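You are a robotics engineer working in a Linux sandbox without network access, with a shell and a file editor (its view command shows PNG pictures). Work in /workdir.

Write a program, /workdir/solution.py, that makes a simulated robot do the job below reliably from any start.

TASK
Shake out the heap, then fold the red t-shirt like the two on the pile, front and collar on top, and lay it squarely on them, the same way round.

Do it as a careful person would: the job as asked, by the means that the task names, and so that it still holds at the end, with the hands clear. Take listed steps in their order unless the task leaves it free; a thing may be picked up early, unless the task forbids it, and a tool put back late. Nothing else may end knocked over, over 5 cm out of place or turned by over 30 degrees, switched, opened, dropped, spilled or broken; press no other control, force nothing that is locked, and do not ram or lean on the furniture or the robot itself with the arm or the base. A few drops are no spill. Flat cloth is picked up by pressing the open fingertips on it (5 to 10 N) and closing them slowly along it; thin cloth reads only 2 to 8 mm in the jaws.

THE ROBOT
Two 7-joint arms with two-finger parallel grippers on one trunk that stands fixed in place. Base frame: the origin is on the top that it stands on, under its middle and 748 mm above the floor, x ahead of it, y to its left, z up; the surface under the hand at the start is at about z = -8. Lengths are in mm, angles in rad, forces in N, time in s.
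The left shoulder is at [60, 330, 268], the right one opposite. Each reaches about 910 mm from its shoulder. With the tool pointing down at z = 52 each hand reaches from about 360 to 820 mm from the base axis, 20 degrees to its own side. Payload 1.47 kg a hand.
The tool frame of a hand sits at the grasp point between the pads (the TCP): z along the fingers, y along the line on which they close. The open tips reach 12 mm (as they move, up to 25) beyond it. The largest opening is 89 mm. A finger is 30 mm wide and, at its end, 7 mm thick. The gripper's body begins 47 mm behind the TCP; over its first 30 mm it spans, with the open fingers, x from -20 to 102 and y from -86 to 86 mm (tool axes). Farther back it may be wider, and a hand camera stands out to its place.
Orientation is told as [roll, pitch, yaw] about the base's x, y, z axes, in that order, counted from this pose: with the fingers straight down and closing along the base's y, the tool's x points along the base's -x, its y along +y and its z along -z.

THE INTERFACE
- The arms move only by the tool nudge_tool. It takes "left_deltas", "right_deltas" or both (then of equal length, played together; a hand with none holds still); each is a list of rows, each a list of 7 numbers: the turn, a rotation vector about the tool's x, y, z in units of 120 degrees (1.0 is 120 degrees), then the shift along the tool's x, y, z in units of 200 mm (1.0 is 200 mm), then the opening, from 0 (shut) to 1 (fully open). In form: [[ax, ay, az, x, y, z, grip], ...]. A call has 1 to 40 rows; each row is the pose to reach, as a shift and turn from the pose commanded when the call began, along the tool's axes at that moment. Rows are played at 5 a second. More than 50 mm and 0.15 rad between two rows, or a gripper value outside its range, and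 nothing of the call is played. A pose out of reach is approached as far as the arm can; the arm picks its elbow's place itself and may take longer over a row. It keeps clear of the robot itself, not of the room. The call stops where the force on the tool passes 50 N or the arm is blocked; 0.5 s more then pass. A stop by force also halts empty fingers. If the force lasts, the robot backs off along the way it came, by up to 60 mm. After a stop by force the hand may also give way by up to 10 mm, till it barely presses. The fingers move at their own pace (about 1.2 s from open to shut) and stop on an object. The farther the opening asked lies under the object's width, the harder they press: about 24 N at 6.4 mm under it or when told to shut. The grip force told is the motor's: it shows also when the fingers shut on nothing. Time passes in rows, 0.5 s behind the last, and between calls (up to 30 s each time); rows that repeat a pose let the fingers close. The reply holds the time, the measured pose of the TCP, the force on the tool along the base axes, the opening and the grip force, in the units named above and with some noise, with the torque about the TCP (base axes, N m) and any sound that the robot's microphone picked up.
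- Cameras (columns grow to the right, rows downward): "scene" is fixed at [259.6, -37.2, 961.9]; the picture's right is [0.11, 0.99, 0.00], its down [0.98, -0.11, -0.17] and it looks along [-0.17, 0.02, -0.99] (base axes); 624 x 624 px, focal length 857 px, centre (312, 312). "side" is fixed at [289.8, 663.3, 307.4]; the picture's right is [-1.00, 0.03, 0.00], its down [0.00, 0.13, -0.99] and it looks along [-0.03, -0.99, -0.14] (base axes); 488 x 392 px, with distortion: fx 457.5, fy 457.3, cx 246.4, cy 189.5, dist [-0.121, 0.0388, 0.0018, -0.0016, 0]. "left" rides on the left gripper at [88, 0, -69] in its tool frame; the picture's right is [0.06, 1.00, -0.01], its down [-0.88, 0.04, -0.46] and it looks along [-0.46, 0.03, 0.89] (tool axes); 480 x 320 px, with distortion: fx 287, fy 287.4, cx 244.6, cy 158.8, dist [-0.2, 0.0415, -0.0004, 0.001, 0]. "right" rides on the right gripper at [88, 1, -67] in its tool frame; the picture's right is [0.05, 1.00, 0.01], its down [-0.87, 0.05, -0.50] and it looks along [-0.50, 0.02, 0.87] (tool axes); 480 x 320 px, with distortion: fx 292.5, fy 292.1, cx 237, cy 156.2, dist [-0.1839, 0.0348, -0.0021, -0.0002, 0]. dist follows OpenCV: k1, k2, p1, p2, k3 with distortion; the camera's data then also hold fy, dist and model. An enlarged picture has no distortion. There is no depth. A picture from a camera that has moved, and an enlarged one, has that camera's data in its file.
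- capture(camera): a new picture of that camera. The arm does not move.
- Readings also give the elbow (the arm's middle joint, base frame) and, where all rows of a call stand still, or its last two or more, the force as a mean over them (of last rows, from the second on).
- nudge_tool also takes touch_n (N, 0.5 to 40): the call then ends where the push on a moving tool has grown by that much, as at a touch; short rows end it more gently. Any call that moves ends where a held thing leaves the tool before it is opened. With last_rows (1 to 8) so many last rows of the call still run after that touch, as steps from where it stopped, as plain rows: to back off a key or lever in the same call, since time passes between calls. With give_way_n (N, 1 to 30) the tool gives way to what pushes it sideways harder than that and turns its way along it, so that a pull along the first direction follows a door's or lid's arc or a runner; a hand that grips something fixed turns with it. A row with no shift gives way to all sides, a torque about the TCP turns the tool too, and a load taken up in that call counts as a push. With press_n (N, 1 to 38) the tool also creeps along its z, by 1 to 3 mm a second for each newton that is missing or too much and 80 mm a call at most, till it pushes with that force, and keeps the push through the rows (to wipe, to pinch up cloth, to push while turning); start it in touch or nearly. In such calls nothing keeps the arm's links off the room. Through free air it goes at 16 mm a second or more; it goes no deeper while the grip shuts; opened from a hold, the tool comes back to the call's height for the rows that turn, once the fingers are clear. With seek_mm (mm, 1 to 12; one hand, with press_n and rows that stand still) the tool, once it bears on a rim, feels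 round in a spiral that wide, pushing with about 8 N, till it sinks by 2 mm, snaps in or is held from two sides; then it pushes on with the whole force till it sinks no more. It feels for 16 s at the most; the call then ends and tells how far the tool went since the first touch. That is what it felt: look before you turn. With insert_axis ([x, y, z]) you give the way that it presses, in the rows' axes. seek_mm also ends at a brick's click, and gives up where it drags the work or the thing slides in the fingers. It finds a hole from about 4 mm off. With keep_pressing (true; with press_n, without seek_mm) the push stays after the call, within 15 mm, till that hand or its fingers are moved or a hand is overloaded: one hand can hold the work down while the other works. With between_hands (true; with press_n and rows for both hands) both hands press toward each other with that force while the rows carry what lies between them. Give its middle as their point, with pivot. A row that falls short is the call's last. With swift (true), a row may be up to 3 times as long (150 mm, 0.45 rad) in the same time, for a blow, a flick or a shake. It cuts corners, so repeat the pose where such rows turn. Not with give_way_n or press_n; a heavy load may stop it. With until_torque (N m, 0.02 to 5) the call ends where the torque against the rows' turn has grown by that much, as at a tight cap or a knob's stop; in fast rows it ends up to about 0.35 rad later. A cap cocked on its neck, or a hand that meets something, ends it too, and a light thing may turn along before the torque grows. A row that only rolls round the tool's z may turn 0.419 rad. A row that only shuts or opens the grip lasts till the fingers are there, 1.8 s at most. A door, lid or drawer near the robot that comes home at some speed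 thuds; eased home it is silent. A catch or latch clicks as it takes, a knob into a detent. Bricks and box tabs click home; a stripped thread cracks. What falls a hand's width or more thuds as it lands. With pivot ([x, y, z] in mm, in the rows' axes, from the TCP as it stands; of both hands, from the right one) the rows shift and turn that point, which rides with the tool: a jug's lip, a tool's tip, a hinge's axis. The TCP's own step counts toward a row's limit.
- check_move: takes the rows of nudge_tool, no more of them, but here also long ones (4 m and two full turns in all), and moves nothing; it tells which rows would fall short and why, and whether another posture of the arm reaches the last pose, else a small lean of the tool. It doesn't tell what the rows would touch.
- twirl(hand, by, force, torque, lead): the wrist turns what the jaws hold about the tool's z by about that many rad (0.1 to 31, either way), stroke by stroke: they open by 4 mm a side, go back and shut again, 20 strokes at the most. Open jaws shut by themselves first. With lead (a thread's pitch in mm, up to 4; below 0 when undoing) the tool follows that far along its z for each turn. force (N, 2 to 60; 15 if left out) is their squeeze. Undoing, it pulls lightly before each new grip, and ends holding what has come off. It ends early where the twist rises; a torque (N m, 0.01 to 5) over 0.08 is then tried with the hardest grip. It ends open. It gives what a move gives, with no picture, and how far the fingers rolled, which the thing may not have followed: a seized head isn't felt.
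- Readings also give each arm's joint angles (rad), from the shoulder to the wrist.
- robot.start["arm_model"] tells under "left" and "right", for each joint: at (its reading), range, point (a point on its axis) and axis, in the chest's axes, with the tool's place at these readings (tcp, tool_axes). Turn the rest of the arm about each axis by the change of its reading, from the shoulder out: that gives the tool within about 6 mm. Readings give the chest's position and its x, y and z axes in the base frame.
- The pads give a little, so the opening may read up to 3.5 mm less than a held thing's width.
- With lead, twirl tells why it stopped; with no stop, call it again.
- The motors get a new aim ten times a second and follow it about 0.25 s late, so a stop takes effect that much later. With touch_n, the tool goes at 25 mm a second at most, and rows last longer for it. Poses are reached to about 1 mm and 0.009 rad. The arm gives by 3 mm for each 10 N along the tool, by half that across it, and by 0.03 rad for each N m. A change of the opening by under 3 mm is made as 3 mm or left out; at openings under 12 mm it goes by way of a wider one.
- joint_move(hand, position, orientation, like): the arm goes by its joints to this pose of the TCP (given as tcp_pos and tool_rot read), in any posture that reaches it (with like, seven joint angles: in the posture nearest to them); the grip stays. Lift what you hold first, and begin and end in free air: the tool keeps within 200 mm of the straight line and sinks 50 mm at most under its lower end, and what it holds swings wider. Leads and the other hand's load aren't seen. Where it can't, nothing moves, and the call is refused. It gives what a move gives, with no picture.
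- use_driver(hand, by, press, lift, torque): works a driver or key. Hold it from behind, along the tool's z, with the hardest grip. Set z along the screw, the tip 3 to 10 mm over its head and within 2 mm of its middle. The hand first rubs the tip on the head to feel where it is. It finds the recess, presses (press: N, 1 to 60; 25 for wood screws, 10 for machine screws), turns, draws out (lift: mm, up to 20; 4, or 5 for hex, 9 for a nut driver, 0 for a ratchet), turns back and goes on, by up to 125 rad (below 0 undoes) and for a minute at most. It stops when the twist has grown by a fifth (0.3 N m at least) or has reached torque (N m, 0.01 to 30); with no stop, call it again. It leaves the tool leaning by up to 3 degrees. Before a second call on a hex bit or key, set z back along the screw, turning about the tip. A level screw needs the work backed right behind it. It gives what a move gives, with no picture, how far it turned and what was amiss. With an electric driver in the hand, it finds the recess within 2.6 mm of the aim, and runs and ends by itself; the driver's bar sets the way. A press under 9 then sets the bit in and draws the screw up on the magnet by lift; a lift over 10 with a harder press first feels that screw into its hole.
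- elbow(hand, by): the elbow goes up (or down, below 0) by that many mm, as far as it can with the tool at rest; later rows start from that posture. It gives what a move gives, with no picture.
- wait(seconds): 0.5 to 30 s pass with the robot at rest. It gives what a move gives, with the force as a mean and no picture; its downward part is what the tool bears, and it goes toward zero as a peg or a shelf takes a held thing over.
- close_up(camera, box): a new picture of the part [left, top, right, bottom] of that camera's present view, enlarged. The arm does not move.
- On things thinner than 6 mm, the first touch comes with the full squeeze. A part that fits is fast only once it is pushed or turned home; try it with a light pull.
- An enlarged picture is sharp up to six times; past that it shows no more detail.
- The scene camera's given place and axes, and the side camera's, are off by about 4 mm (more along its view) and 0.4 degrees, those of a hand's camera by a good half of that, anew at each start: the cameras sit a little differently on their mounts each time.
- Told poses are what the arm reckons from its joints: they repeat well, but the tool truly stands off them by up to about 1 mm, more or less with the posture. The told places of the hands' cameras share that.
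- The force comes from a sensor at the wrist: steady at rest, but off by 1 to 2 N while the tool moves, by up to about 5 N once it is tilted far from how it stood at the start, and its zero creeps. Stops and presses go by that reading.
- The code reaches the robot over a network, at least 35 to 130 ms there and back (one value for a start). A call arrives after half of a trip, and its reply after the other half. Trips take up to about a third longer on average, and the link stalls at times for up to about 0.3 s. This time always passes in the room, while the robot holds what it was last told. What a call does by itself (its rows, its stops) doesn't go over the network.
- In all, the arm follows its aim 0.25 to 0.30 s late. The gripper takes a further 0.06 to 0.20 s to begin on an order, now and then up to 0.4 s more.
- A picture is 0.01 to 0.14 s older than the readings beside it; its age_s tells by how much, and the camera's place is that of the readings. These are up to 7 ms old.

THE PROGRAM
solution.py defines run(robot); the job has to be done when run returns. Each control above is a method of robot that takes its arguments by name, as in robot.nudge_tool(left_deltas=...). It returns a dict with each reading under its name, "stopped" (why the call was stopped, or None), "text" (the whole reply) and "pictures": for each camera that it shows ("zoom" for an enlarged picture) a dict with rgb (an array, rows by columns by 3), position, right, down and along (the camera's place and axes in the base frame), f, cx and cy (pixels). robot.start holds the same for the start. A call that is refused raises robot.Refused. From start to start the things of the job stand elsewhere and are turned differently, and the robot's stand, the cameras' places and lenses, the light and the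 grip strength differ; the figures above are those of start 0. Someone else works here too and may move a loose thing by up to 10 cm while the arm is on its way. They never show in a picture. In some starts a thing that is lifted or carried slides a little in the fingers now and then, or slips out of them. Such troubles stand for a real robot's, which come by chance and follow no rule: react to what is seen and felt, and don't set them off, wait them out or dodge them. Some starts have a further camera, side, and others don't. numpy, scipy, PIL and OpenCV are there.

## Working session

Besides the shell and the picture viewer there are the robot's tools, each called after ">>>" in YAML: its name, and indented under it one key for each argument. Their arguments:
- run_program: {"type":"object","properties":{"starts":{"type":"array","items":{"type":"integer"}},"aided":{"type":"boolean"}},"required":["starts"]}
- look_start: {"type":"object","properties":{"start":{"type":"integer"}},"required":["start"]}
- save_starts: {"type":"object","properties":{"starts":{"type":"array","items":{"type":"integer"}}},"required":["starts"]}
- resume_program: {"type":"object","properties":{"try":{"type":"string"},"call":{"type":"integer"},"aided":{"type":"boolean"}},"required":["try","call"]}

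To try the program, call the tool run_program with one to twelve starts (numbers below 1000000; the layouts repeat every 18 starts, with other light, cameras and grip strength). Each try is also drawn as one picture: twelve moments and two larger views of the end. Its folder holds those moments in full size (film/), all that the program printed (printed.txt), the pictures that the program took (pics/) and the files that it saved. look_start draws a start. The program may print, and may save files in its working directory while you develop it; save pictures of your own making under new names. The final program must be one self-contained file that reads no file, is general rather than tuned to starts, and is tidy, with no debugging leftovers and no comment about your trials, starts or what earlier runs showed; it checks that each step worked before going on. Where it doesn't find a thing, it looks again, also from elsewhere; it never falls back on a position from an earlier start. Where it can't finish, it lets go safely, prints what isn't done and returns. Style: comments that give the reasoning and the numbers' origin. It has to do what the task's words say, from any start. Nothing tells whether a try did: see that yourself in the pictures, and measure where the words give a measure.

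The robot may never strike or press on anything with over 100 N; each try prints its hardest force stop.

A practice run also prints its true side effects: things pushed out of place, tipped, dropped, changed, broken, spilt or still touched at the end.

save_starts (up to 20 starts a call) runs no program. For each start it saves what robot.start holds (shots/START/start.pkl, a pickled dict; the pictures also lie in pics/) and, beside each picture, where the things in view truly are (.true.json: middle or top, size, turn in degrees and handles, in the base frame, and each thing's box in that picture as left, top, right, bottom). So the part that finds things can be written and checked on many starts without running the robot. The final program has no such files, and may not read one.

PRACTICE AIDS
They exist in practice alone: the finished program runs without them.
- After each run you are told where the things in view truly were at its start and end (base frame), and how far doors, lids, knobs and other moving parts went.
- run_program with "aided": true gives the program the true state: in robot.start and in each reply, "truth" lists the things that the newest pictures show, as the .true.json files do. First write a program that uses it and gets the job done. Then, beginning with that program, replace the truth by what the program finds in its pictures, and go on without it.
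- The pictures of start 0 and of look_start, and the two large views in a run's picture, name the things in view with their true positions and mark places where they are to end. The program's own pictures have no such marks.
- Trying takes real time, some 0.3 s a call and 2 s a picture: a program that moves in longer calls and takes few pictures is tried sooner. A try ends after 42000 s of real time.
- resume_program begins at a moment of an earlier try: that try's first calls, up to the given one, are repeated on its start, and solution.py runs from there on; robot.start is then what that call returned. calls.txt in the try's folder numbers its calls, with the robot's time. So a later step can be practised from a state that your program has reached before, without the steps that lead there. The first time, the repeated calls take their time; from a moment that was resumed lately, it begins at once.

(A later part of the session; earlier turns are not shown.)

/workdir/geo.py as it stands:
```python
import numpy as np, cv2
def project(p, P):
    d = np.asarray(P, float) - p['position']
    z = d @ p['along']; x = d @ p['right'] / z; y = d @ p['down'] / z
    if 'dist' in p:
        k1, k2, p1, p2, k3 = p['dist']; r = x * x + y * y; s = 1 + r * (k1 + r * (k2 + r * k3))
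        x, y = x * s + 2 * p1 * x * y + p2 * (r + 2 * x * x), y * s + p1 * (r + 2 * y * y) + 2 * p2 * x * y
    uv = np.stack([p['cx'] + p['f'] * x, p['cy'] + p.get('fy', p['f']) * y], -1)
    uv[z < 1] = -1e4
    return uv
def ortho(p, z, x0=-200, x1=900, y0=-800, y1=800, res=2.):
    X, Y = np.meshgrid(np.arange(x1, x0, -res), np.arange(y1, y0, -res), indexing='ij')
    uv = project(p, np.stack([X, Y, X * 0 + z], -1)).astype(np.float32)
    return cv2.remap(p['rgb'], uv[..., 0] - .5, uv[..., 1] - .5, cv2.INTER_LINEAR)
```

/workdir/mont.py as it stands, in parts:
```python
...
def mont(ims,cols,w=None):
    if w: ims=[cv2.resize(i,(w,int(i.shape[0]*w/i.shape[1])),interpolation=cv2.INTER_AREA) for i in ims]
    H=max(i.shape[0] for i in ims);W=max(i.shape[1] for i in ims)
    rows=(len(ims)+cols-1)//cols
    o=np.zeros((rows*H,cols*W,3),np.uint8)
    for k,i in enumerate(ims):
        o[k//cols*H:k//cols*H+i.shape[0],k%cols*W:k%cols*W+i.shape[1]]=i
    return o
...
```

```bash
cd /workdir
python3 - <<'E'
import pickle
k=[pickle.load(open(f'shots/{i}/start.pkl','rb'))['left_tcp_pos'] for i in [3,21,39,57,75,93,111,129,147,165,183,201]]
open('dev1.py','w').write('''import time, pickle
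import numpy as np, cv2
from scipy.spatial.transform import Rotation as Rot
KEYS = %s
def variant(robot): return int(np.argmin(np.linalg.norm(np.array(KEYS) - robot.start['left_tcp_pos'], axis=1)))
'''%k + r'''
HANDS = ('left', 'right'); SIDE = {'left': 1, 'right': -1}
R0 = np.diag([-1., 1., -1.]); PI = np.pi
def tip(w): return 12 + np.sqrt(55**2 - (35.465 - (88.8 - w) / 2)**2) - 42.039
def u(a): return np.array([np.cos(a), np.sin(a)])
def ang(v): return np.arctan2(v[1], v[0])
def perp(v): return np.array([-v[1], v[0]])
def unit(v): return np.asarray(v, float) / np.linalg.norm(v)
def wrap(a, p=2 * np.pi): return (a + p / 2) % p - p / 2
def frame(q): return Rot.from_rotvec([-q[5], q[4], 0]).as_matrix() @ Rot.from_rotvec([0, 0, q[3]]).as_matrix() @ R0
def pose(xy, z, yaw, w, lean=(0, 0)):
    """xy,z = place of the finger TIPS (middle); lean = where the wrist leans to, rad"""
    q = np.array([xy[0], xy[1], z, yaw, lean[0], lean[1], w], float)
    q[:3] -= tip(w) * frame(q)[:, 2]
    return q
class Bot:
    def __init__(s, robot):
        s.r = robot; s.last = robot.start; s.t0 = time.time(); s.f = open('log.txt', 'w'); s.pics = []
        s.q = {h: s.measured(h) for h in HANDS}
        for h in HANDS:
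            if s.last[h + '_finger_force'] > 5: s.q[h][6] = 0
        s.truth = {t['name']: t for t in robot.start.get('truth', [])}
    def az(s, h, p): return ang(np.array(p[:2]) - [60, 330 * SIDE[h]])
    def measured(s, h):
        p = s.last[h + '_tcp_pos']; R = Rot.from_euler('xyz', s.last[h + '_tool_rot']).as_matrix()
        up = R[:, 2]; lean = up[:2] / np.sinc(np.arccos(min(1, up[2])) / PI)
        yaw = ang((Rot.from_rotvec([lean[1], -lean[0], 0]).as_matrix() @ R)[:, 0])
        g = s.az(h, p) + PI + SIDE[h] * s.last[h + '_joint angles'][6]
        return np.array([*p, g + wrap(yaw - g), *lean, s.last[h + '_gripper_width']])
    def say(s, *a): print(*a, file=s.f, flush=True)
    def log(s, tag=''):
        l = s.last
        s.say(f"[{time.time()-s.t0:.0f}s t={l['t']:.1f}] {tag}", (l['stopped'] or '')[:90], *[f"| {h[0]} {np.round(l[h+'_tcp_pos'])} e{np.linalg.norm(l[h+'_tcp_pos']-s.q[h][:3]):.0f} F{l[h+'_force']} w{l[h+'_gripper_width']} el{np.round(l[h+'_elbow'])} j7 {l[h+'_joint angles'][6]:.1f}" for h in HANDS])
    def play(s, paths, tag='', **kw):
        rows = {}
        for h, P in paths.items():
            r0 = frame(s.q[h])
            rows[h + '_deltas'] = [[*map(float, Rot.from_matrix(r0.T @ frame(q)).as_rotvec() / np.radians(120)), *map(float, r0.T @ (q[:3] - s.q[h][:3]) / 200), float(min(1, q[6] / 88.8))] for q in P]
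        s.last = s.r.nudge_tool(**rows, **kw)
        for h, P in paths.items(): s.q[h] = P[-1].copy()
        s.log(tag)
        for h in paths:
            e = s.measured(h) - s.q[h]; e[3] = wrap(e[3]); e[6] = 0
            if s.last['stopped'] or np.linalg.norm(e[:3]) > 12 or np.linalg.norm(e[3:6]) > .08: s.q[h] += e
            elif np.linalg.norm(s.last[h + '_force']) < 1.5: s.q[h] += .3 * e
        return s.last
    def go(s, W, tag='', step=48., **kw):
        W = {h: (w if isinstance(w, list) else [w]) for h, w in W.items()}
        cur = {h: s.q[h] for h in W}; out = {h: [] for h in W}
        for k in range(max(map(len, W.values()))):
            nxt = {h: W[h][min(k, len(W[h]) - 1)] for h in W}
            st = step[k] if isinstance(step, list) else step
            n = max(int(np.ceil(max(np.linalg.norm(d[:3]) / st, (abs(d[3]) + np.linalg.norm(d[4:6])) / (.4 if kw.get('swift') else .14), 1))) for d in (nxt[h] - cur[h] for h in W))
            for h in W: out[h] += [cur[h] + (nxt[h] - cur[h]) * i / n for i in range(1, n + 1)]
            cur = nxt
        for i in range(0, len(out[h]), 40):
            s.play({h: o[i:i + 40] for h, o in out.items()}, tag, **kw)
            if s.last['stopped']: break
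        return s.last
    def cap(s, cam, tag='', box=None):
        r = s.r.capture(camera=cam) if box is None else s.r.close_up(camera=cam, box=box)
        s.truth.update({t['name']: t for t in r.get('truth', [])})
        p = next(iter(r['pictures'].values())); p['tag'] = tag + '_' + cam; p['truth'] = dict(s.truth)
        t = s.truth.get('red t-shirt', {})
        s.say('   cap', p['tag'], {k: t.get(k) for k in ('own_corners', 'neck', 'lies_open', 'top_z')})
        s.pics.append(p); pickle.dump(s.pics, open('pics.pkl', 'wb'))
        return p
    def moved(s, h, d=(0, 0, 0), w=None):
        q = s.q[h].copy(); q[:3] += d
        if w is not None: q[6] = w
        return q
    def yaw_for(s, h, p, close_dir, prefer=None):
        c = s.az(h, p) + PI; y = ang(close_dir) - PI / 2
        return c + wrap(y - c, PI)
    def pinch(s, G, zt, w=40, lean=None, depth=1.):
        """G: hand -> (xy, yaw)"""
        L = lean or {h: (0, 0) for h in G}
        s.go({h: pose(p, zt + 130, y, w, L[h]) for h, (p, y) in G.items()}, 'above', step=100, swift=True)
        s.go({h: [pose(p, zt + z, y, w, L[h]) for z in (25, 8, 2, -depth)] for h, (p, y) in G.items()}, 'down')
        s.play({h: [pose(p, zt - depth + .5 * (i % 2) + .5, y, x, L[h]) for i, x in enumerate((.75 * w, .5 * w, .25 * w, 0, 0))] for h, (p, y) in G.items()}, 'shut')
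    def look(s, c, tag):
        s.go({'left': pose([c[0] - 10, c[1] + 20], 500, PI, 88.8, (-.35, 0)), 'right': pose([330, -420], 330, s.q['right'][3], 45)}, 'look', step=100, swift=True)
        s.cap('left', tag, [90, 10, 390, 230])
    def own(s): return np.array(s.truth['red t-shirt']['own_corners'])[:, :2]
    def hang_lay(s, G, zt, span, L, d, yc, x0, x1, yaws, tag, tilt=0., shake=True):
        top = zt + L + 50
        xs, xe = (x0, x1) if d > 0 else (x1, x0)
        at = lambda h, x, z, w=0, t=0: pose([x, yc + SIDE[h] * span / 2], z, yaws[h], w, (t * d, 0))
        s.go({h: [pose(G[h][0], zt + 100, G[h][1], 0), at(h, 370, top)] for h in G}, 'lift')
        if shake: s.go({h: [at(h, 370 + dx, top + dz) for dx, dz in ((40, 90), (-40, 0), (40, 90), (-40, 0), (0, 30), (0, 0))] for h in G}, 'shake', step=149, swift=True)
        s.cap('scene', tag + 'hang'); s.cap('side', tag + 'hang')
        s.go({h: [at(h, xs, top - 20), at(h, xe - 25 * d, zt + 25, 0, tilt), at(h, xe, zt + 8, 0, tilt)] for h in G}, 'lay', step=[48, 40, 20])
        s.go({h: [at(h, xe + 2 * d, zt + 8 + 22 * np.sin(tilt), 45, tilt), at(h, xe + 4 * d, zt + 9 + 22 * np.sin(tilt), 45, tilt), at(h, xe + 6 * d, zt + 10 + 22 * np.sin(tilt), 45, tilt), at(h, xe + 25 * d, zt + 50, 45, tilt), at(h, xe, zt + 130, 45)] for h in G}, 'free')
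''')
E
cat > e4.py <<'E'
def run(robot):
    b = Bot(robot); v = variant(robot); zt = -3.3
    d1 = 1 if v % 2 else -1; style = v // 2 % 3; d2 = 1 if v // 6 else -1
    T = b.truth['red t-shirt']
    A, B = np.array(T['corners'][1][:2]), np.array(T['corners'][3][:2])
    th = ang(B - A) - np.arctan2(227, -99)
    ia, ib = th + np.radians(126.6), th + np.radians(-13)
    pa = A + 16 * u(ia) + 14 * u(ia - PI / 2); pb = B + 16 * u(ib) + 14 * u(ib - PI / 2)
    G = {'right': (pa, b.yaw_for('right', pa, u(ia + PI / 4))), 'left': (pb, b.yaw_for('left', pb, u(ib + PI / 4)))}
    b.go({h: pose([380, 250 * SIDE[h]], 330, b.q[h][3], 40) for h in HANDS}, 'apart')
    b.go({h: pose([380, 250 * SIDE[h]], 330, G[h][1], 40) for h in HANDS}, 'turn')
    b.pinch(G, zt, lean={'left': (0, .15), 'right': (0, -.15)})
    yc = -90
    b.hang_lay(G, zt, 405, 290, d1, yc, *((220, 540) if d1 > 0 else (230, 550)), {h: G[h][1] for h in G}, 'a')
    b.look([380, yc], 'laid1')
    o = b.own(); l, r = (o[0], o[1]) if o[0][1] > o[1][1] else (o[1], o[0])
    e = unit(l - r); n = perp(e) * np.sign(perp(e) @ (o[2] - l))
    P = {'left': l + 14 * (e - n), 'right': r + 14 * (-e - n)}
    de, dn, cd = [(20, 15, e), (18, 14, n), (18, 26, n)][style]
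    G = {}
    for h in HANDS:
        p = P[h] - SIDE[h] * de * e + dn * n; G[h] = (p, b.yaw_for(h, p, cd))
    b.pinch(G, zt)
    rot = wrap(PI / 2 - ang(e))
    b.hang_lay(G, zt, np.linalg.norm(G['left'][0] - G['right'][0]) + 5, 385, d2, yc, 170, 580, {h: G[h][1] + rot for h in G}, 'b', tilt=.5 if d2 == d1 else 0)
    b.look([380, yc], 'laid2')
    print(v, time.time() - b.t0)
E
cat dev1.py e4.py > solution.py
```

```text
(no output)
```

>>> run_program:
  starts: [3,21,39,57,75,93,111,129,147,165,183,201]
  aided: true

```text
start 3: the program ran to its end; ended at 46 s after 24 calls; force stops 0; side effects: none; picture: runs/008_start3/film.png
truly, at the start (base frame, mm): red t-shirt middle [327.0, -50.0, 29.0], its own corners (two of the hem, then the upper outer ends) [[251.0, -27.0, -2.0], [321.0, -45.0, -2.0], [339.0, -160.0, -2.0], [301.0, 41.0, -2.0]], the middle of its top edge [398.0, -100.0, 2.0], 20% lying open; red banana plug middle [381.0, -450.0, 3.0], turned -76.0 degrees; red banana plug middle [387.0, -476.0, 3.0], turned -71.0 degrees; red patch lead middle [290.0, -492.0, 0.0]; folded yellow t-shirt middle [371.0, 284.0, 27.0]; blue banana plug middle [388.0, -532.0, 3.0], turned -88.0 degrees; folded blue t-shirt middle [375.0, 291.0, 7.0]
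truly, at the end (base frame, mm): red t-shirt middle [548.0, -42.0, 15.0], its own corners (two of the hem, then the upper outer ends) [[587.0, 126.0, 19.0], [500.0, -110.0, 19.0], [545.0, -264.0, -2.0], [586.0, 78.0, 7.0]], the middle of its top edge [536.0, -71.0, 0.0], 26% lying open; red banana plug middle [381.0, -450.0, 3.0], turned -76.0 degrees; red banana plug middle [387.0, -476.0, 3.0], turned -71.0 degrees; red patch lead middle [290.0, -492.0, 0.0]; blue banana plug middle [388.0, -532.0, 3.0], turned -88.0 degrees; blue patch lead middle [291.0, -564.0, 0.0]; blue banana plug middle [390.0, -590.0, 3.0], turned -88.0 degrees
0 702.6352446079254

start 21: the program ran to its end; ended at 54 s after 24 calls; force stops 0; side effects: none; picture: runs/008_start21/film.png
truly, at the start (base frame, mm): red t-shirt middle [327.0, -50.0, 29.0], its own corners (two of the hem, then the upper outer ends) [[251.0, -27.0, -2.0], [321.0, -45.0, -2.0], [339.0, -160.0, -2.0], [301.0, 41.0, -2.0]], the middle of its top edge [398.0, -100.0, 2.0], 20% lying open; red banana plug middle [381.0, -450.0, 3.0], turned -76.0 degrees; red banana plug middle [387.0, -476.0, 3.0], turned -71.0 degrees; blue banana plug middle [388.0, -532.0, 3.0], turned -88.0 degrees; red patch lead middle [290.0, -492.0, 0.0]; blue banana plug middle [390.0, -590.0, 3.0], turned -88.0 degrees; blue patch lead middle [291.0, -564.0, 0.0]; folded yellow t-shirt middle [371.0, 284.0, 27.0]; folded blue t-shirt middle [375.0, 291.0, 7.0]
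truly, at the end (base frame, mm): red t-shirt middle [563.0, -90.0, 14.0], its own corners (two of the hem, then the upper outer ends) [[514.0, 37.0, 12.0], [456.0, -218.0, 7.0], [566.0, -246.0, 5.0], [578.0, 118.0, 6.0]], the middle of its top edge [569.0, -93.0, -1.0], 33% lying open; red banana plug middle [381.0, -450.0, 3.0], turned -76.0 degrees; red banana plug middle [387.0, -476.0, 3.0], turned -71.0 degrees; red patch lead middle [290.0, -492.0, 0.0]; blue banana plug middle [388.0, -532.0, 3.0], turned -88.0 degrees; blue patch lead middle [291.0, -564.0, 0.0]; blue banana plug middle [390.0, -590.0, 3.0], turned -88.0 degrees
1 743.2409112453461

start 39: the program ran to its end; ended at 56 s after 24 calls; force stops 0; side effects: none; picture: runs/008_start39/film.png
truly, at the start (base frame, mm): red t-shirt middle [327.0, -50.0, 29.0], its own corners (two of the hem, then the upper outer ends) [[251.0, -27.0, -2.0], [321.0, -45.0, -2.0], [339.0, -160.0, -2.0], [301.0, 41.0, -2.0]], the middle of its top edge [398.0, -100.0, 2.0], 20% lying open; red banana plug middle [381.0, -450.0, 3.0], turned -76.0 degrees; red banana plug middle [387.0, -476.0, 3.0], turned -71.0 degrees; folded yellow t-shirt middle [371.0, 284.0, 27.0]; red patch lead middle [290.0, -492.0, 0.0]; folded blue t-shirt middle [375.0, 291.0, 7.0]; blue banana plug middle [388.0, -532.0, 3.0], turned -88.0 degrees
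truly, at the end (base frame, mm): red t-shirt middle [574.0, -108.0, 17.0], its own corners (two of the hem, then the upper outer ends) [[594.0, 73.0, 27.0], [531.0, -166.0, 37.0], [611.0, -300.0, -2.0], [550.0, 85.0, 10.0]], the middle of its top edge [583.0, -105.0, -1.0], 29% lying open; red banana plug middle [381.0, -450.0, 3.0], turned -76.0 degrees; red banana plug middle [387.0, -476.0, 3.0], turned -71.0 degrees; red patch lead middle [290.0, -492.0, 0.0]; blue banana plug middle [388.0, -532.0, 3.0], turned -88.0 degrees; blue patch lead middle [291.0, -564.0, 0.0]; blue banana plug middle [390.0, -590.0, 3.0], turned -88.0 degrees
2 801.9778261184692

start 57: the program ran to its end; ended at 56 s after 24 calls; force stops 0; side effects: none; picture: runs/008_start57/film.png
truly, at the start (base frame, mm): red t-shirt middle [327.0, -50.0, 29.0], its own corners (two of the hem, then the upper outer ends) [[251.0, -27.0, -2.0], [321.0, -45.0, -2.0], [339.0, -160.0, -2.0], [301.0, 41.0, -2.0]], the middle of its top edge [398.0, -100.0, 2.0], 20% lying open; red banana plug middle [381.0, -450.0, 3.0], turned -76.0 degrees; red banana plug middle [387.0, -476.0, 3.0], turned -71.0 degrees; red patch lead middle [290.0, -492.0, 0.0]; blue banana plug middle [388.0, -532.0, 3.0], turned -88.0 degrees; folded yellow t-shirt middle [371.0, 284.0, 27.0]; blue patch lead middle [291.0, -564.0, 0.0]; blue banana plug middle [390.0, -590.0, 3.0], turned -88.0 degrees; folded blue t-shirt middle [375.0, 291.0, 7.0]
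truly, at the end (base frame, mm): red t-shirt middle [540.0, -83.0, 13.0], its own corners (two of the hem, then the upper outer ends) [[524.0, 30.0, 55.0], [492.0, -208.0, 31.0], [547.0, -241.0, 0.0], [511.0, 85.0, 6.0]], the middle of its top edge [578.0, -83.0, -1.0], 34% lying open; red banana plug middle [381.0, -450.0, 3.0], turned -76.0 degrees; red banana plug middle [387.0, -476.0, 3.0], turned -71.0 degrees; red patch lead middle [290.0, -492.0, 0.0]; blue banana plug middle [388.0, -532.0, 3.0], turned -88.0 degrees; blue patch lead middle [291.0, -564.0, 0.0]; blue banana plug middle [390.0, -590.0, 3.0], turned -88.0 degrees
3 814.0551109313965

start 75: the program ran to its end; ended at 56 s after 24 calls; force stops 0; side effects: none; picture: runs/008_start75/film.png
truly, at the start (base frame, mm): red t-shirt middle [327.0, -50.0, 29.0], its own corners (two of the hem, then the upper outer ends) [[251.0, -27.0, -2.0], [321.0, -45.0, -2.0], [339.0, -160.0, -2.0], [301.0, 41.0, -2.0]], the middle of its top edge [398.0, -100.0, 2.0], 20% lying open; folded yellow t-shirt middle [371.0, 284.0, 27.0]; folded blue t-shirt middle [375.0, 291.0, 7.0]; red banana plug middle [381.0, -450.0, 3.0], turned -76.0 degrees; red banana plug middle [387.0, -476.0, 3.0], turned -71.0 degrees; red patch lead middle [290.0, -492.0, 0.0]; blue banana plug middle [388.0, -532.0, 3.0], turned -88.0 degrees
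truly, at the end (base frame, mm): red t-shirt middle [523.0, -95.0, 13.0], its own corners (two of the hem, then the upper outer ends) [[426.0, 28.0, 25.0], [467.0, -201.0, 30.0], [550.0, -280.0, 1.0], [555.0, 78.0, 8.0]], the middle of its top edge [551.0, -104.0, -1.0], 32% lying open; red banana plug middle [381.0, -450.0, 3.0], turned -76.0 degrees; red banana plug middle [387.0, -476.0, 3.0], turned -71.0 degrees; red patch lead middle [290.0, -492.0, 0.0]; blue banana plug middle [388.0, -532.0, 3.0], turned -88.0 degrees; blue patch lead middle [291.0, -564.0, 0.0]; blue banana plug middle [390.0, -590.0, 3.0], turned -88.0 degrees
4 860.6371569633484

start 93: the program ran to its end; ended at 59 s after 24 calls; force stops 0; side effects: none; picture: runs/008_start93/film.png
truly, at the start (base frame, mm): red t-shirt middle [327.0, -50.0, 29.0], its own corners (two of the hem, then the upper outer ends) [[251.0, -27.0, -2.0], [321.0, -45.0, -2.0], [339.0, -160.0, -2.0], [301.0, 41.0, -2.0]], the middle of its top edge [398.0, -100.0, 2.0], 20% lying open; folded yellow t-shirt middle [371.0, 284.0, 27.0]; folded blue t-shirt middle [375.0, 291.0, 7.0]; red banana plug middle [381.0, -450.0, 3.0], turned -76.0 degrees
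truly, at the end (base frame, mm): red t-shirt middle [515.0, -250.0, 18.0], its own corners (two of the hem, then the upper outer ends) [[531.0, -148.0, 8.0], [362.0, -139.0, -1.0], [518.0, -355.0, 9.0], [564.0, -137.0, 24.0]], the middle of its top edge [535.0, -299.0, 1.0], 30% lying open; red banana plug middle [381.0, -450.0, 3.0], turned -76.0 degrees; red banana plug middle [387.0, -476.0, 3.0], turned -71.0 degrees; red patch lead middle [290.0, -492.0, 0.0]; blue banana plug middle [388.0, -532.0, 3.0], turned -88.0 degrees; blue patch lead middle [291.0, -564.0, 0.0]; blue banana plug middle [390.0, -590.0, 3.0], turned -88.0 degrees
5 847.2862050533295

start 111: the program ran to its end; ended at 54 s after 24 calls; force stops 0; side effects: none; picture: runs/008_start111/film.png
truly, at the start (base frame, mm): red t-shirt middle [327.0, -50.0, 29.0], its own corners (two of the hem, then the upper outer ends) [[251.0, -27.0, -2.0], [321.0, -45.0, -2.0], [339.0, -160.0, -2.0], [301.0, 41.0, -2.0]], the middle of its top edge [398.0, -100.0, 2.0], 20% lying open; red banana plug middle [381.0, -450.0, 3.0], turned -76.0 degrees; red banana plug middle [387.0, -476.0, 3.0], turned -71.0 degrees; folded yellow t-shirt middle [371.0, 284.0, 27.0]; folded blue t-shirt middle [375.0, 291.0, 7.0]; blue banana plug middle [388.0, -532.0, 3.0], turned -88.0 degrees; red patch lead middle [290.0, -492.0, 0.0]; blue banana plug middle [390.0, -590.0, 3.0], turned -88.0 degrees; blue patch lead middle [291.0, -564.0, 0.0]
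truly, at the end (base frame, mm): red t-shirt middle [358.0, -91.0, 2.0], its own corners (two of the hem, then the upper outer ends) [[581.0, 67.0, 0.0], [577.0, -248.0, 6.0], [281.0, -261.0, 5.0], [278.0, 86.0, 8.0]], the middle of its top edge [160.0, -94.0, -1.0], 93% lying open; red banana plug middle [381.0, -450.0, 3.0], turned -76.0 degrees; red banana plug middle [387.0, -476.0, 3.0], turned -71.0 degrees; red patch lead middle [290.0, -492.0, 0.0]; blue banana plug middle [388.0, -532.0, 3.0], turned -88.0 degrees; blue patch lead middle [291.0, -564.0, 0.0]; blue banana plug middle [390.0, -590.0, 3.0], turned -88.0 degrees
6 766.3987288475037

start 129: the program ran to its end; ended at 53 s after 24 calls; force stops 0; side effects: none; picture: runs/008_start129/film.png
truly, at the start (base frame, mm): red t-shirt middle [327.0, -50.0, 29.0], its own corners (two of the hem, then the upper outer ends) [[251.0, -27.0, -2.0], [321.0, -45.0, -2.0], [339.0, -160.0, -2.0], [301.0, 41.0, -2.0]], the middle of its top edge [398.0, -100.0, 2.0], 20% lying open; folded yellow t-shirt middle [371.0, 284.0, 27.0]; folded blue t-shirt middle [375.0, 291.0, 7.0]; red banana plug middle [381.0, -450.0, 3.0], turned -76.0 degrees; red banana plug middle [387.0, -476.0, 3.0], turned -71.0 degrees; red patch lead middle [290.0, -492.0, 0.0]; blue banana plug middle [388.0, -532.0, 3.0], turned -88.0 degrees
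truly, at the end (base frame, mm): red t-shirt middle [412.0, -85.0, 3.0], its own corners (two of the hem, then the upper outer ends) [[577.0, 52.0, 19.0], [596.0, -233.0, 32.0], [325.0, -304.0, 13.0], [329.0, 119.0, 11.0]], the middle of its top edge [215.0, -84.0, 1.0], 87% lying open; red banana plug middle [381.0, -450.0, 3.0], turned -76.0 degrees; red banana plug middle [387.0, -476.0, 3.0], turned -71.0 degrees; red patch lead middle [290.0, -492.0, 0.0]; blue banana plug middle [388.0, -532.0, 3.0], turned -88.0 degrees; blue patch lead middle [291.0, -564.0, 0.0]; blue banana plug middle [390.0, -590.0, 3.0], turned -88.0 degrees
7 792.5825643539429

start 147: the program ran to its end; ended at 51 s after 24 calls; force stops 0; side effects: none; picture: runs/008_start147/film.png
truly, at the start (base frame, mm): red t-shirt middle [327.0, -50.0, 29.0], its own corners (two of the hem, then the upper outer ends) [[251.0, -27.0, -2.0], [321.0, -45.0, -2.0], [339.0, -160.0, -2.0], [301.0, 41.0, -2.0]], the middle of its top edge [398.0, -100.0, 2.0], 20% lying open; red banana plug middle [381.0, -450.0, 3.0], turned -76.0 degrees; red banana plug middle [387.0, -476.0, 3.0], turned -71.0 degrees; folded yellow t-shirt middle [371.0, 284.0, 27.0]; red patch lead middle [290.0, -492.0, 0.0]; blue banana plug middle [388.0, -532.0, 3.0], turned -88.0 degrees; folded blue t-shirt middle [375.0, 291.0, 7.0]; blue patch lead middle [291.0, -564.0, 0.0]; blue banana plug middle [390.0, -590.0, 3.0], turned -88.0 degrees
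truly, at the end (base frame, mm): red t-shirt middle [367.0, -84.0, 4.0], its own corners (two of the hem, then the upper outer ends) [[591.0, 70.0, 4.0], [588.0, -248.0, 6.0], [274.0, -306.0, 3.0], [267.0, 138.0, 11.0]], the middle of its top edge [216.0, -88.0, -1.0], 92% lying open; red banana plug middle [381.0, -450.0, 3.0], turned -76.0 degrees; red banana plug middle [387.0, -476.0, 3.0], turned -71.0 degrees; red patch lead middle [290.0, -492.0, 0.0]; blue banana plug middle [388.0, -532.0, 3.0], turned -88.0 degrees; blue patch lead middle [291.0, -564.0, 0.0]; blue banana plug middle [390.0, -590.0, 3.0], turned -88.0 degrees
8 782.1932764053345

start 165: the program ran to its end; ended at 53 s after 24 calls; force stops 0; side effects: none; picture: runs/008_start165/film.png
truly, at the start (base frame, mm): red t-shirt middle [327.0, -50.0, 29.0], its own corners (two of the hem, then the upper outer ends) [[251.0, -27.0, -2.0], [321.0, -45.0, -2.0], [339.0, -160.0, -2.0], [301.0, 41.0, -2.0]], the middle of its top edge [398.0, -100.0, 2.0], 20% lying open; folded yellow t-shirt middle [371.0, 284.0, 27.0]; red banana plug middle [381.0, -450.0, 3.0], turned -76.0 degrees; folded blue t-shirt middle [375.0, 291.0, 7.0]; red banana plug middle [387.0, -476.0, 3.0], turned -71.0 degrees; red patch lead middle [290.0, -492.0, 0.0]; blue banana plug middle [388.0, -532.0, 3.0], turned -88.0 degrees; blue patch lead middle [291.0, -564.0, 0.0]; blue banana plug middle [390.0, -590.0, 3.0], turned -88.0 degrees
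truly, at the end (base frame, mm): red t-shirt middle [375.0, -89.0, 3.0], its own corners (two of the hem, then the upper outer ends) [[588.0, 66.0, 12.0], [596.0, -244.0, 7.0], [286.0, -311.0, 8.0], [275.0, 122.0, 11.0]], the middle of its top edge [204.0, -99.0, 2.0], 92% lying open; red banana plug middle [381.0, -450.0, 3.0], turned -76.0 degrees; red banana plug middle [387.0, -476.0, 3.0], turned -71.0 degrees; red patch lead middle [290.0, -492.0, 0.0]; blue banana plug middle [388.0, -532.0, 3.0], turned -88.0 degrees; blue patch lead middle [291.0, -564.0, 0.0]; blue banana plug middle [390.0, -590.0, 3.0], turned -88.0 degrees
9 774.3032805919647

start 183: the program ran to its end; ended at 52 s after 24 calls; force stops 0; side effects: none; picture: runs/008_start183/film.png
truly, at the start (base frame, mm): red t-shirt middle [327.0, -50.0, 29.0], its own corners (two of the hem, then the upper outer ends) [[251.0, -27.0, -2.0], [321.0, -45.0, -2.0], [339.0, -160.0, -2.0], [301.0, 41.0, -2.0]], the middle of its top edge [398.0, -100.0, 2.0], 20% lying open; red banana plug middle [381.0, -450.0, 3.0], turned -76.0 degrees; red banana plug middle [387.0, -476.0, 3.0], turned -71.0 degrees; red patch lead middle [290.0, -492.0, 0.0]; blue banana plug middle [388.0, -532.0, 3.0], turned -88.0 degrees; folded yellow t-shirt middle [371.0, 284.0, 27.0]; folded blue t-shirt middle [375.0, 291.0, 7.0]
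truly, at the end (base frame, mm): red t-shirt middle [380.0, -91.0, 1.0], its own corners (two of the hem, then the upper outer ends) [[587.0, 73.0, -1.0], [599.0, -245.0, -1.0], [295.0, -274.0, -2.0], [290.0, 77.0, 7.0]], the middle of its top edge [181.0, -95.0, -1.0], 93% lying open; red banana plug middle [381.0, -450.0, 3.0], turned -76.0 degrees; red banana plug middle [387.0, -476.0, 3.0], turned -71.0 degrees; red patch lead middle [290.0, -492.0, 0.0]; blue banana plug middle [388.0, -532.0, 3.0], turned -88.0 degrees; blue patch lead middle [291.0, -564.0, 0.0]; blue banana plug middle [390.0, -590.0, 3.0], turned -88.0 degrees
10 778.91797041893

start 201: the program ran to its end; ended at 52 s after 24 calls; force stops 0; side effects: none; picture: runs/008_start201/film.png
truly, at the start (base frame, mm): red t-shirt middle [327.0, -50.0, 29.0], its own corners (two of the hem, then the upper outer ends) [[251.0, -27.0, -2.0], [321.0, -45.0, -2.0], [339.0, -160.0, -2.0], [301.0, 41.0, -2.0]], the middle of its top edge [398.0, -100.0, 2.0], 20% lying open; folded yellow t-shirt middle [371.0, 284.0, 27.0]; red banana plug middle [381.0, -450.0, 3.0], turned -76.0 degrees; folded blue t-shirt middle [375.0, 291.0, 7.0]; red banana plug middle [387.0, -476.0, 3.0], turned -71.0 degrees; red patch lead middle [290.0, -492.0, 0.0]; blue banana plug middle [388.0, -532.0, 3.0], turned -88.0 degrees; blue patch lead middle [291.0, -564.0, 0.0]
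truly, at the end (base frame, mm): red t-shirt middle [382.0, -93.0, 1.0], its own corners (two of the hem, then the upper outer ends) [[595.0, 59.0, 21.0], [602.0, -242.0, 9.0], [270.0, -330.0, 4.0], [279.0, 125.0, 11.0]], the middle of its top edge [181.0, -96.0, 2.0], 97% lying open; red banana plug middle [381.0, -450.0, 3.0], turned -76.0 degrees; red banana plug middle [387.0, -476.0, 3.0], turned -71.0 degrees; red patch lead middle [290.0, -492.0, 0.0]; blue banana plug middle [388.0, -532.0, 3.0], turned -88.0 degrees; blue patch lead middle [291.0, -564.0, 0.0]; blue banana plug middle [390.0, -590.0, 3.0], turned -88.0 degrees
11 763.8263223171234
```

```bash
cd /workdir; grep -v cap runs/008_start3/log.txt | cut -c1-290; for s in 21 39 93 201; do grep " lay" runs/008_start$s/log.txt | tail -1 | cut -c1-290; done
cat > show.py <<'E'
import sys,pickle,glob,cv2,numpy as np
from geo import *; from mont import mont
run,tags,cols,w=sys.argv[1],sys.argv[2].split(','),int(sys.argv[3]),int(sys.argv[4])
box=eval(sys.argv[5]) if len(sys.argv)>5 else None
ims=[]
for d in sorted(glob.glob(f'runs/{run}'),key=lambda d:int(d.split('start')[1].split('_')[0])):
    for p in pickle.load(open(d+'/pics.pkl','rb')):
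        if any(p['tag'].startswith(t) for t in tags):
            im=ortho(p,box[4] if len(box)>4 else 0,*box[:4],res=(box[3]-box[2])/w) if box else cv2.resize(p['rgb'],(w,w*p['rgb'].shape[0]//p['rgb'].shape[1]),interpolation=cv2.INTER_AREA)
            im=np.ascontiguousarray(im[...,::-1]); cv2.putText(im,d.split('start')[1]+' '+p['tag'],(3,14),0,.5,(255,255,255),1); ims.append(im)
cv2.imwrite('tmp/a.png',mont(ims,cols))
E
python3 show.py '008_*' laid 6 320 '[100,660,-370,190]'
```

```text
[1s t=1.8] apart  | l [380. 250. 353.] e1 F[0.1, -0.2, 0.1] w40.1 el[-18. 396. 548.] j7 -2.8 | r [ 380. -250.  354.] e0 F[0.0, -0.3, 0.0] w39.4 el[  25. -470.  528.] j7 -2.5
[4s t=5.4] turn  | l [380. 250. 354.] e0 F[0.2, 0.1, -0.2] w40.1 el[-32. 345. 551.] j7 -1.0 | r [ 380. -250.  353.] e1 F[0.0, -0.1, -0.1] w39.4 el[ -15. -403.  547.] j7 -0.8
[5s t=6.7] above  | l [300.  52. 150.] e0 F[0.1, 0.0, 0.1] w40.1 el[  7. 332. 561.] j7 -0.7 | r [ 339. -161.  150.] e0 F[-0.9, 0.1, 0.1] w39.4 el[   9. -397.  554.] j7 -0.7
[24s t=8.5] down  | l [303.  52.  23.] e4 F[0.0, 2.6, 9.9] w41.1 el[119. 280. 555.] j7 -0.7 | r [ 343. -161.   22.] e5 F[0.5, -3.4, 8.2] w41.1 el[ 105. -303.  561.] j7 -1.1
[123s t=12.1] shut  | l [302.  50.  24.] e4 F[-0.9, -0.2, 9.1] w4.1 el[119. 280. 555.] j7 -0.7 | r [ 342. -160.   23.] e4 F[-0.2, -0.5, 7.1] w3.7 el[ 103. -305.  562.] j7 -1.0
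[194s t=14.5] lift  | l [370. 114. 361.] e1 F[0.0, -0.4, -0.3] w4.1 el[ 10. 336. 561.] j7 -0.7 | r [ 369. -293.  361.] e1 F[-0.3, 0.6, -0.2] w3.1 el[ -30. -425.  535.] j7 -0.8
[240s t=16.4] shake  | l [370. 112. 361.] e0 F[-0.3, -0.4, -0.9] w4.1 el[ 10. 336. 561.] j7 -0.7 | r [ 370. -293.  361.] e0 F[-0.4, 0.1, -1.0] w3.1 el[ -28. -426.  535.] j7 -0.8
[370s t=21.5] lay  | l [230. 112.  30.] e1 F[1.2, 0.2, 3.6] w4.1 el[ 42. 315. 565.] j7 -0.5 | r [ 235. -292.   33.] e7 F[-0.1, 0.2, 0.2] w3.1 el[ -57. -584.  371.] j7 -0.2
[404s t=22.8] free  | l [228. 113.  28.] e122 F[-0.4, -0.2, 1.6] w45.2 el[ 42. 314. 565.] j7 -0.5 | r [ 236. -292.   33.] e117 F[-0.1, 0.2, 0.0] w45.2 el[ -57. -584.  371.] j7 -0.2
[429s t=24.8] look  | l [367. -70. 512.] e1 F[0.4, 0.0, -0.3] w88.7 el[117. 272. 554.] j7 1.1 | r [ 329. -421.  353.] e2 F[-0.3, 0.1, -0.4] w45.2 el[ -15. -575.  419.] j7 -0.6
[431s t=27.1] above  | l [500.  92. 150.] e1 F[0.0, 0.0, -0.2] w40.5 el[171. 310. 544.] j7 0.7 | r [ 510. -217.  150.] e0 F[-0.3, -0.1, -0.2] w39.1 el[ 163. -416.  534.] j7 0.6
[447s t=28.9] down  | l [501.  90.  22.] e4 F[-1.5, -0.5, 6.5] w40.8 el[239. 303. 504.] j7 0.8 | r [ 511. -215.   24.] e5 F[-1.6, 0.7, 7.7] w40.1 el[ 233. -431.  488.] j7 0.8
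[506s t=31.7] shut  | l [502.  90.  24.] e4 F[-1.4, -1.0, 7.2] w2.4 el[239. 303. 504.] j7 0.8 | r [ 512. -214.   25.] e5 F[0.2, 2.4, 7.9] w2.4 el[ 233. -431.  488.] j7 0.8
[568s t=34.5] lift  | l [370.  66. 455.] e1 F[0.3, -1.7, -1.1] w2.4 el[ 46. 297. 564.] j7 0.6 | r [ 369. -247.  456.] e1 F[-0.2, 1.7, -0.5] w2.4 el[  62. -473.  529.] j7 0.7
[630s t=37.9] shake  | l [370.  67. 456.] e1 F[0.3, -2.0, 0.0] w2.4 el[ 39. 285. 562.] j7 0.6 | r [ 369. -247.  457.] e1 F[-0.4, 1.8, -0.5] w2.4 el[  64. -475.  528.] j7 0.7
[663s t=40.0] lay  | l [572.  68. 435.] e581 F[0.2, -1.7, -0.5] w2.4 el[265. 231. 459.] j7 0.6 | r [ 580. -247.  437.] e588 F[-0.2, 1.9, -0.6] w2.4 el[ 217. -378.  516.] j7 0.4
[700s t=43.8] free  | l [252.  67. 128.] e85 F[0.4, 0.0, -0.2] w34.0 el[-149.  310.  479.] j7 0.6 | r [ 260. -247.  136.] e91 F[-0.7, -0.2, 0.1] w35.4 el[  88. -610.  170.] j7 1.4
[702s t=46.3] look  | l [365. -71. 511.] e1 F[0.1, 0.1, 0.0] w88.7 el[ 39. 214. 541.] j7 0.7 | r [ 331. -420.  354.] e1 F[-0.6, 0.2, 0.0] w45.2 el[  76. -615.  352.] j7 0.8
[705s t=46.6] lay  | l [570.  64. 436.] e571 F[1.1, -1.3, -0.2] w3.6 el[262. 227. 461.] j7 0.5 | r [ 581. -245.  437.] e579 F[0.0, 1.5, -0.4] w2.7 el[ 190. -293.  533.] j7 0.1
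[779s t=50.1] lay  | l [569.  64. 436.] e580 F[-0.3, -0.3, -0.1] w2.3 el[266. 223. 454.] j7 -1.2 | r [ 580. -242.  436.] e588 F[0.3, 0.1, -0.5] w2.0 el[ 260. -404.  476.] j7 -0.9
[827s t=51.2] lay  | l [569.  66. 437.] e571 F[0.3, -0.1, -0.1] w2.9 el[261. 224. 461.] j7 -1.1 | r [ 579. -246.  436.] e577 F[0.1, 0.3, -0.2] w3.5 el[ 187. -280.  532.] j7 -1.5
[727s t=47.6] lay  | l [592.  65.  26.] e0 F[0.9, -1.5, 0.5] w3.3 el[322. 208. 338.] j7 -1.3 | r [ 592. -244.   26.] e1 F[0.2, -0.7, 0.9] w3.6 el[ 312. -232.  393.] j7 -1.7
```

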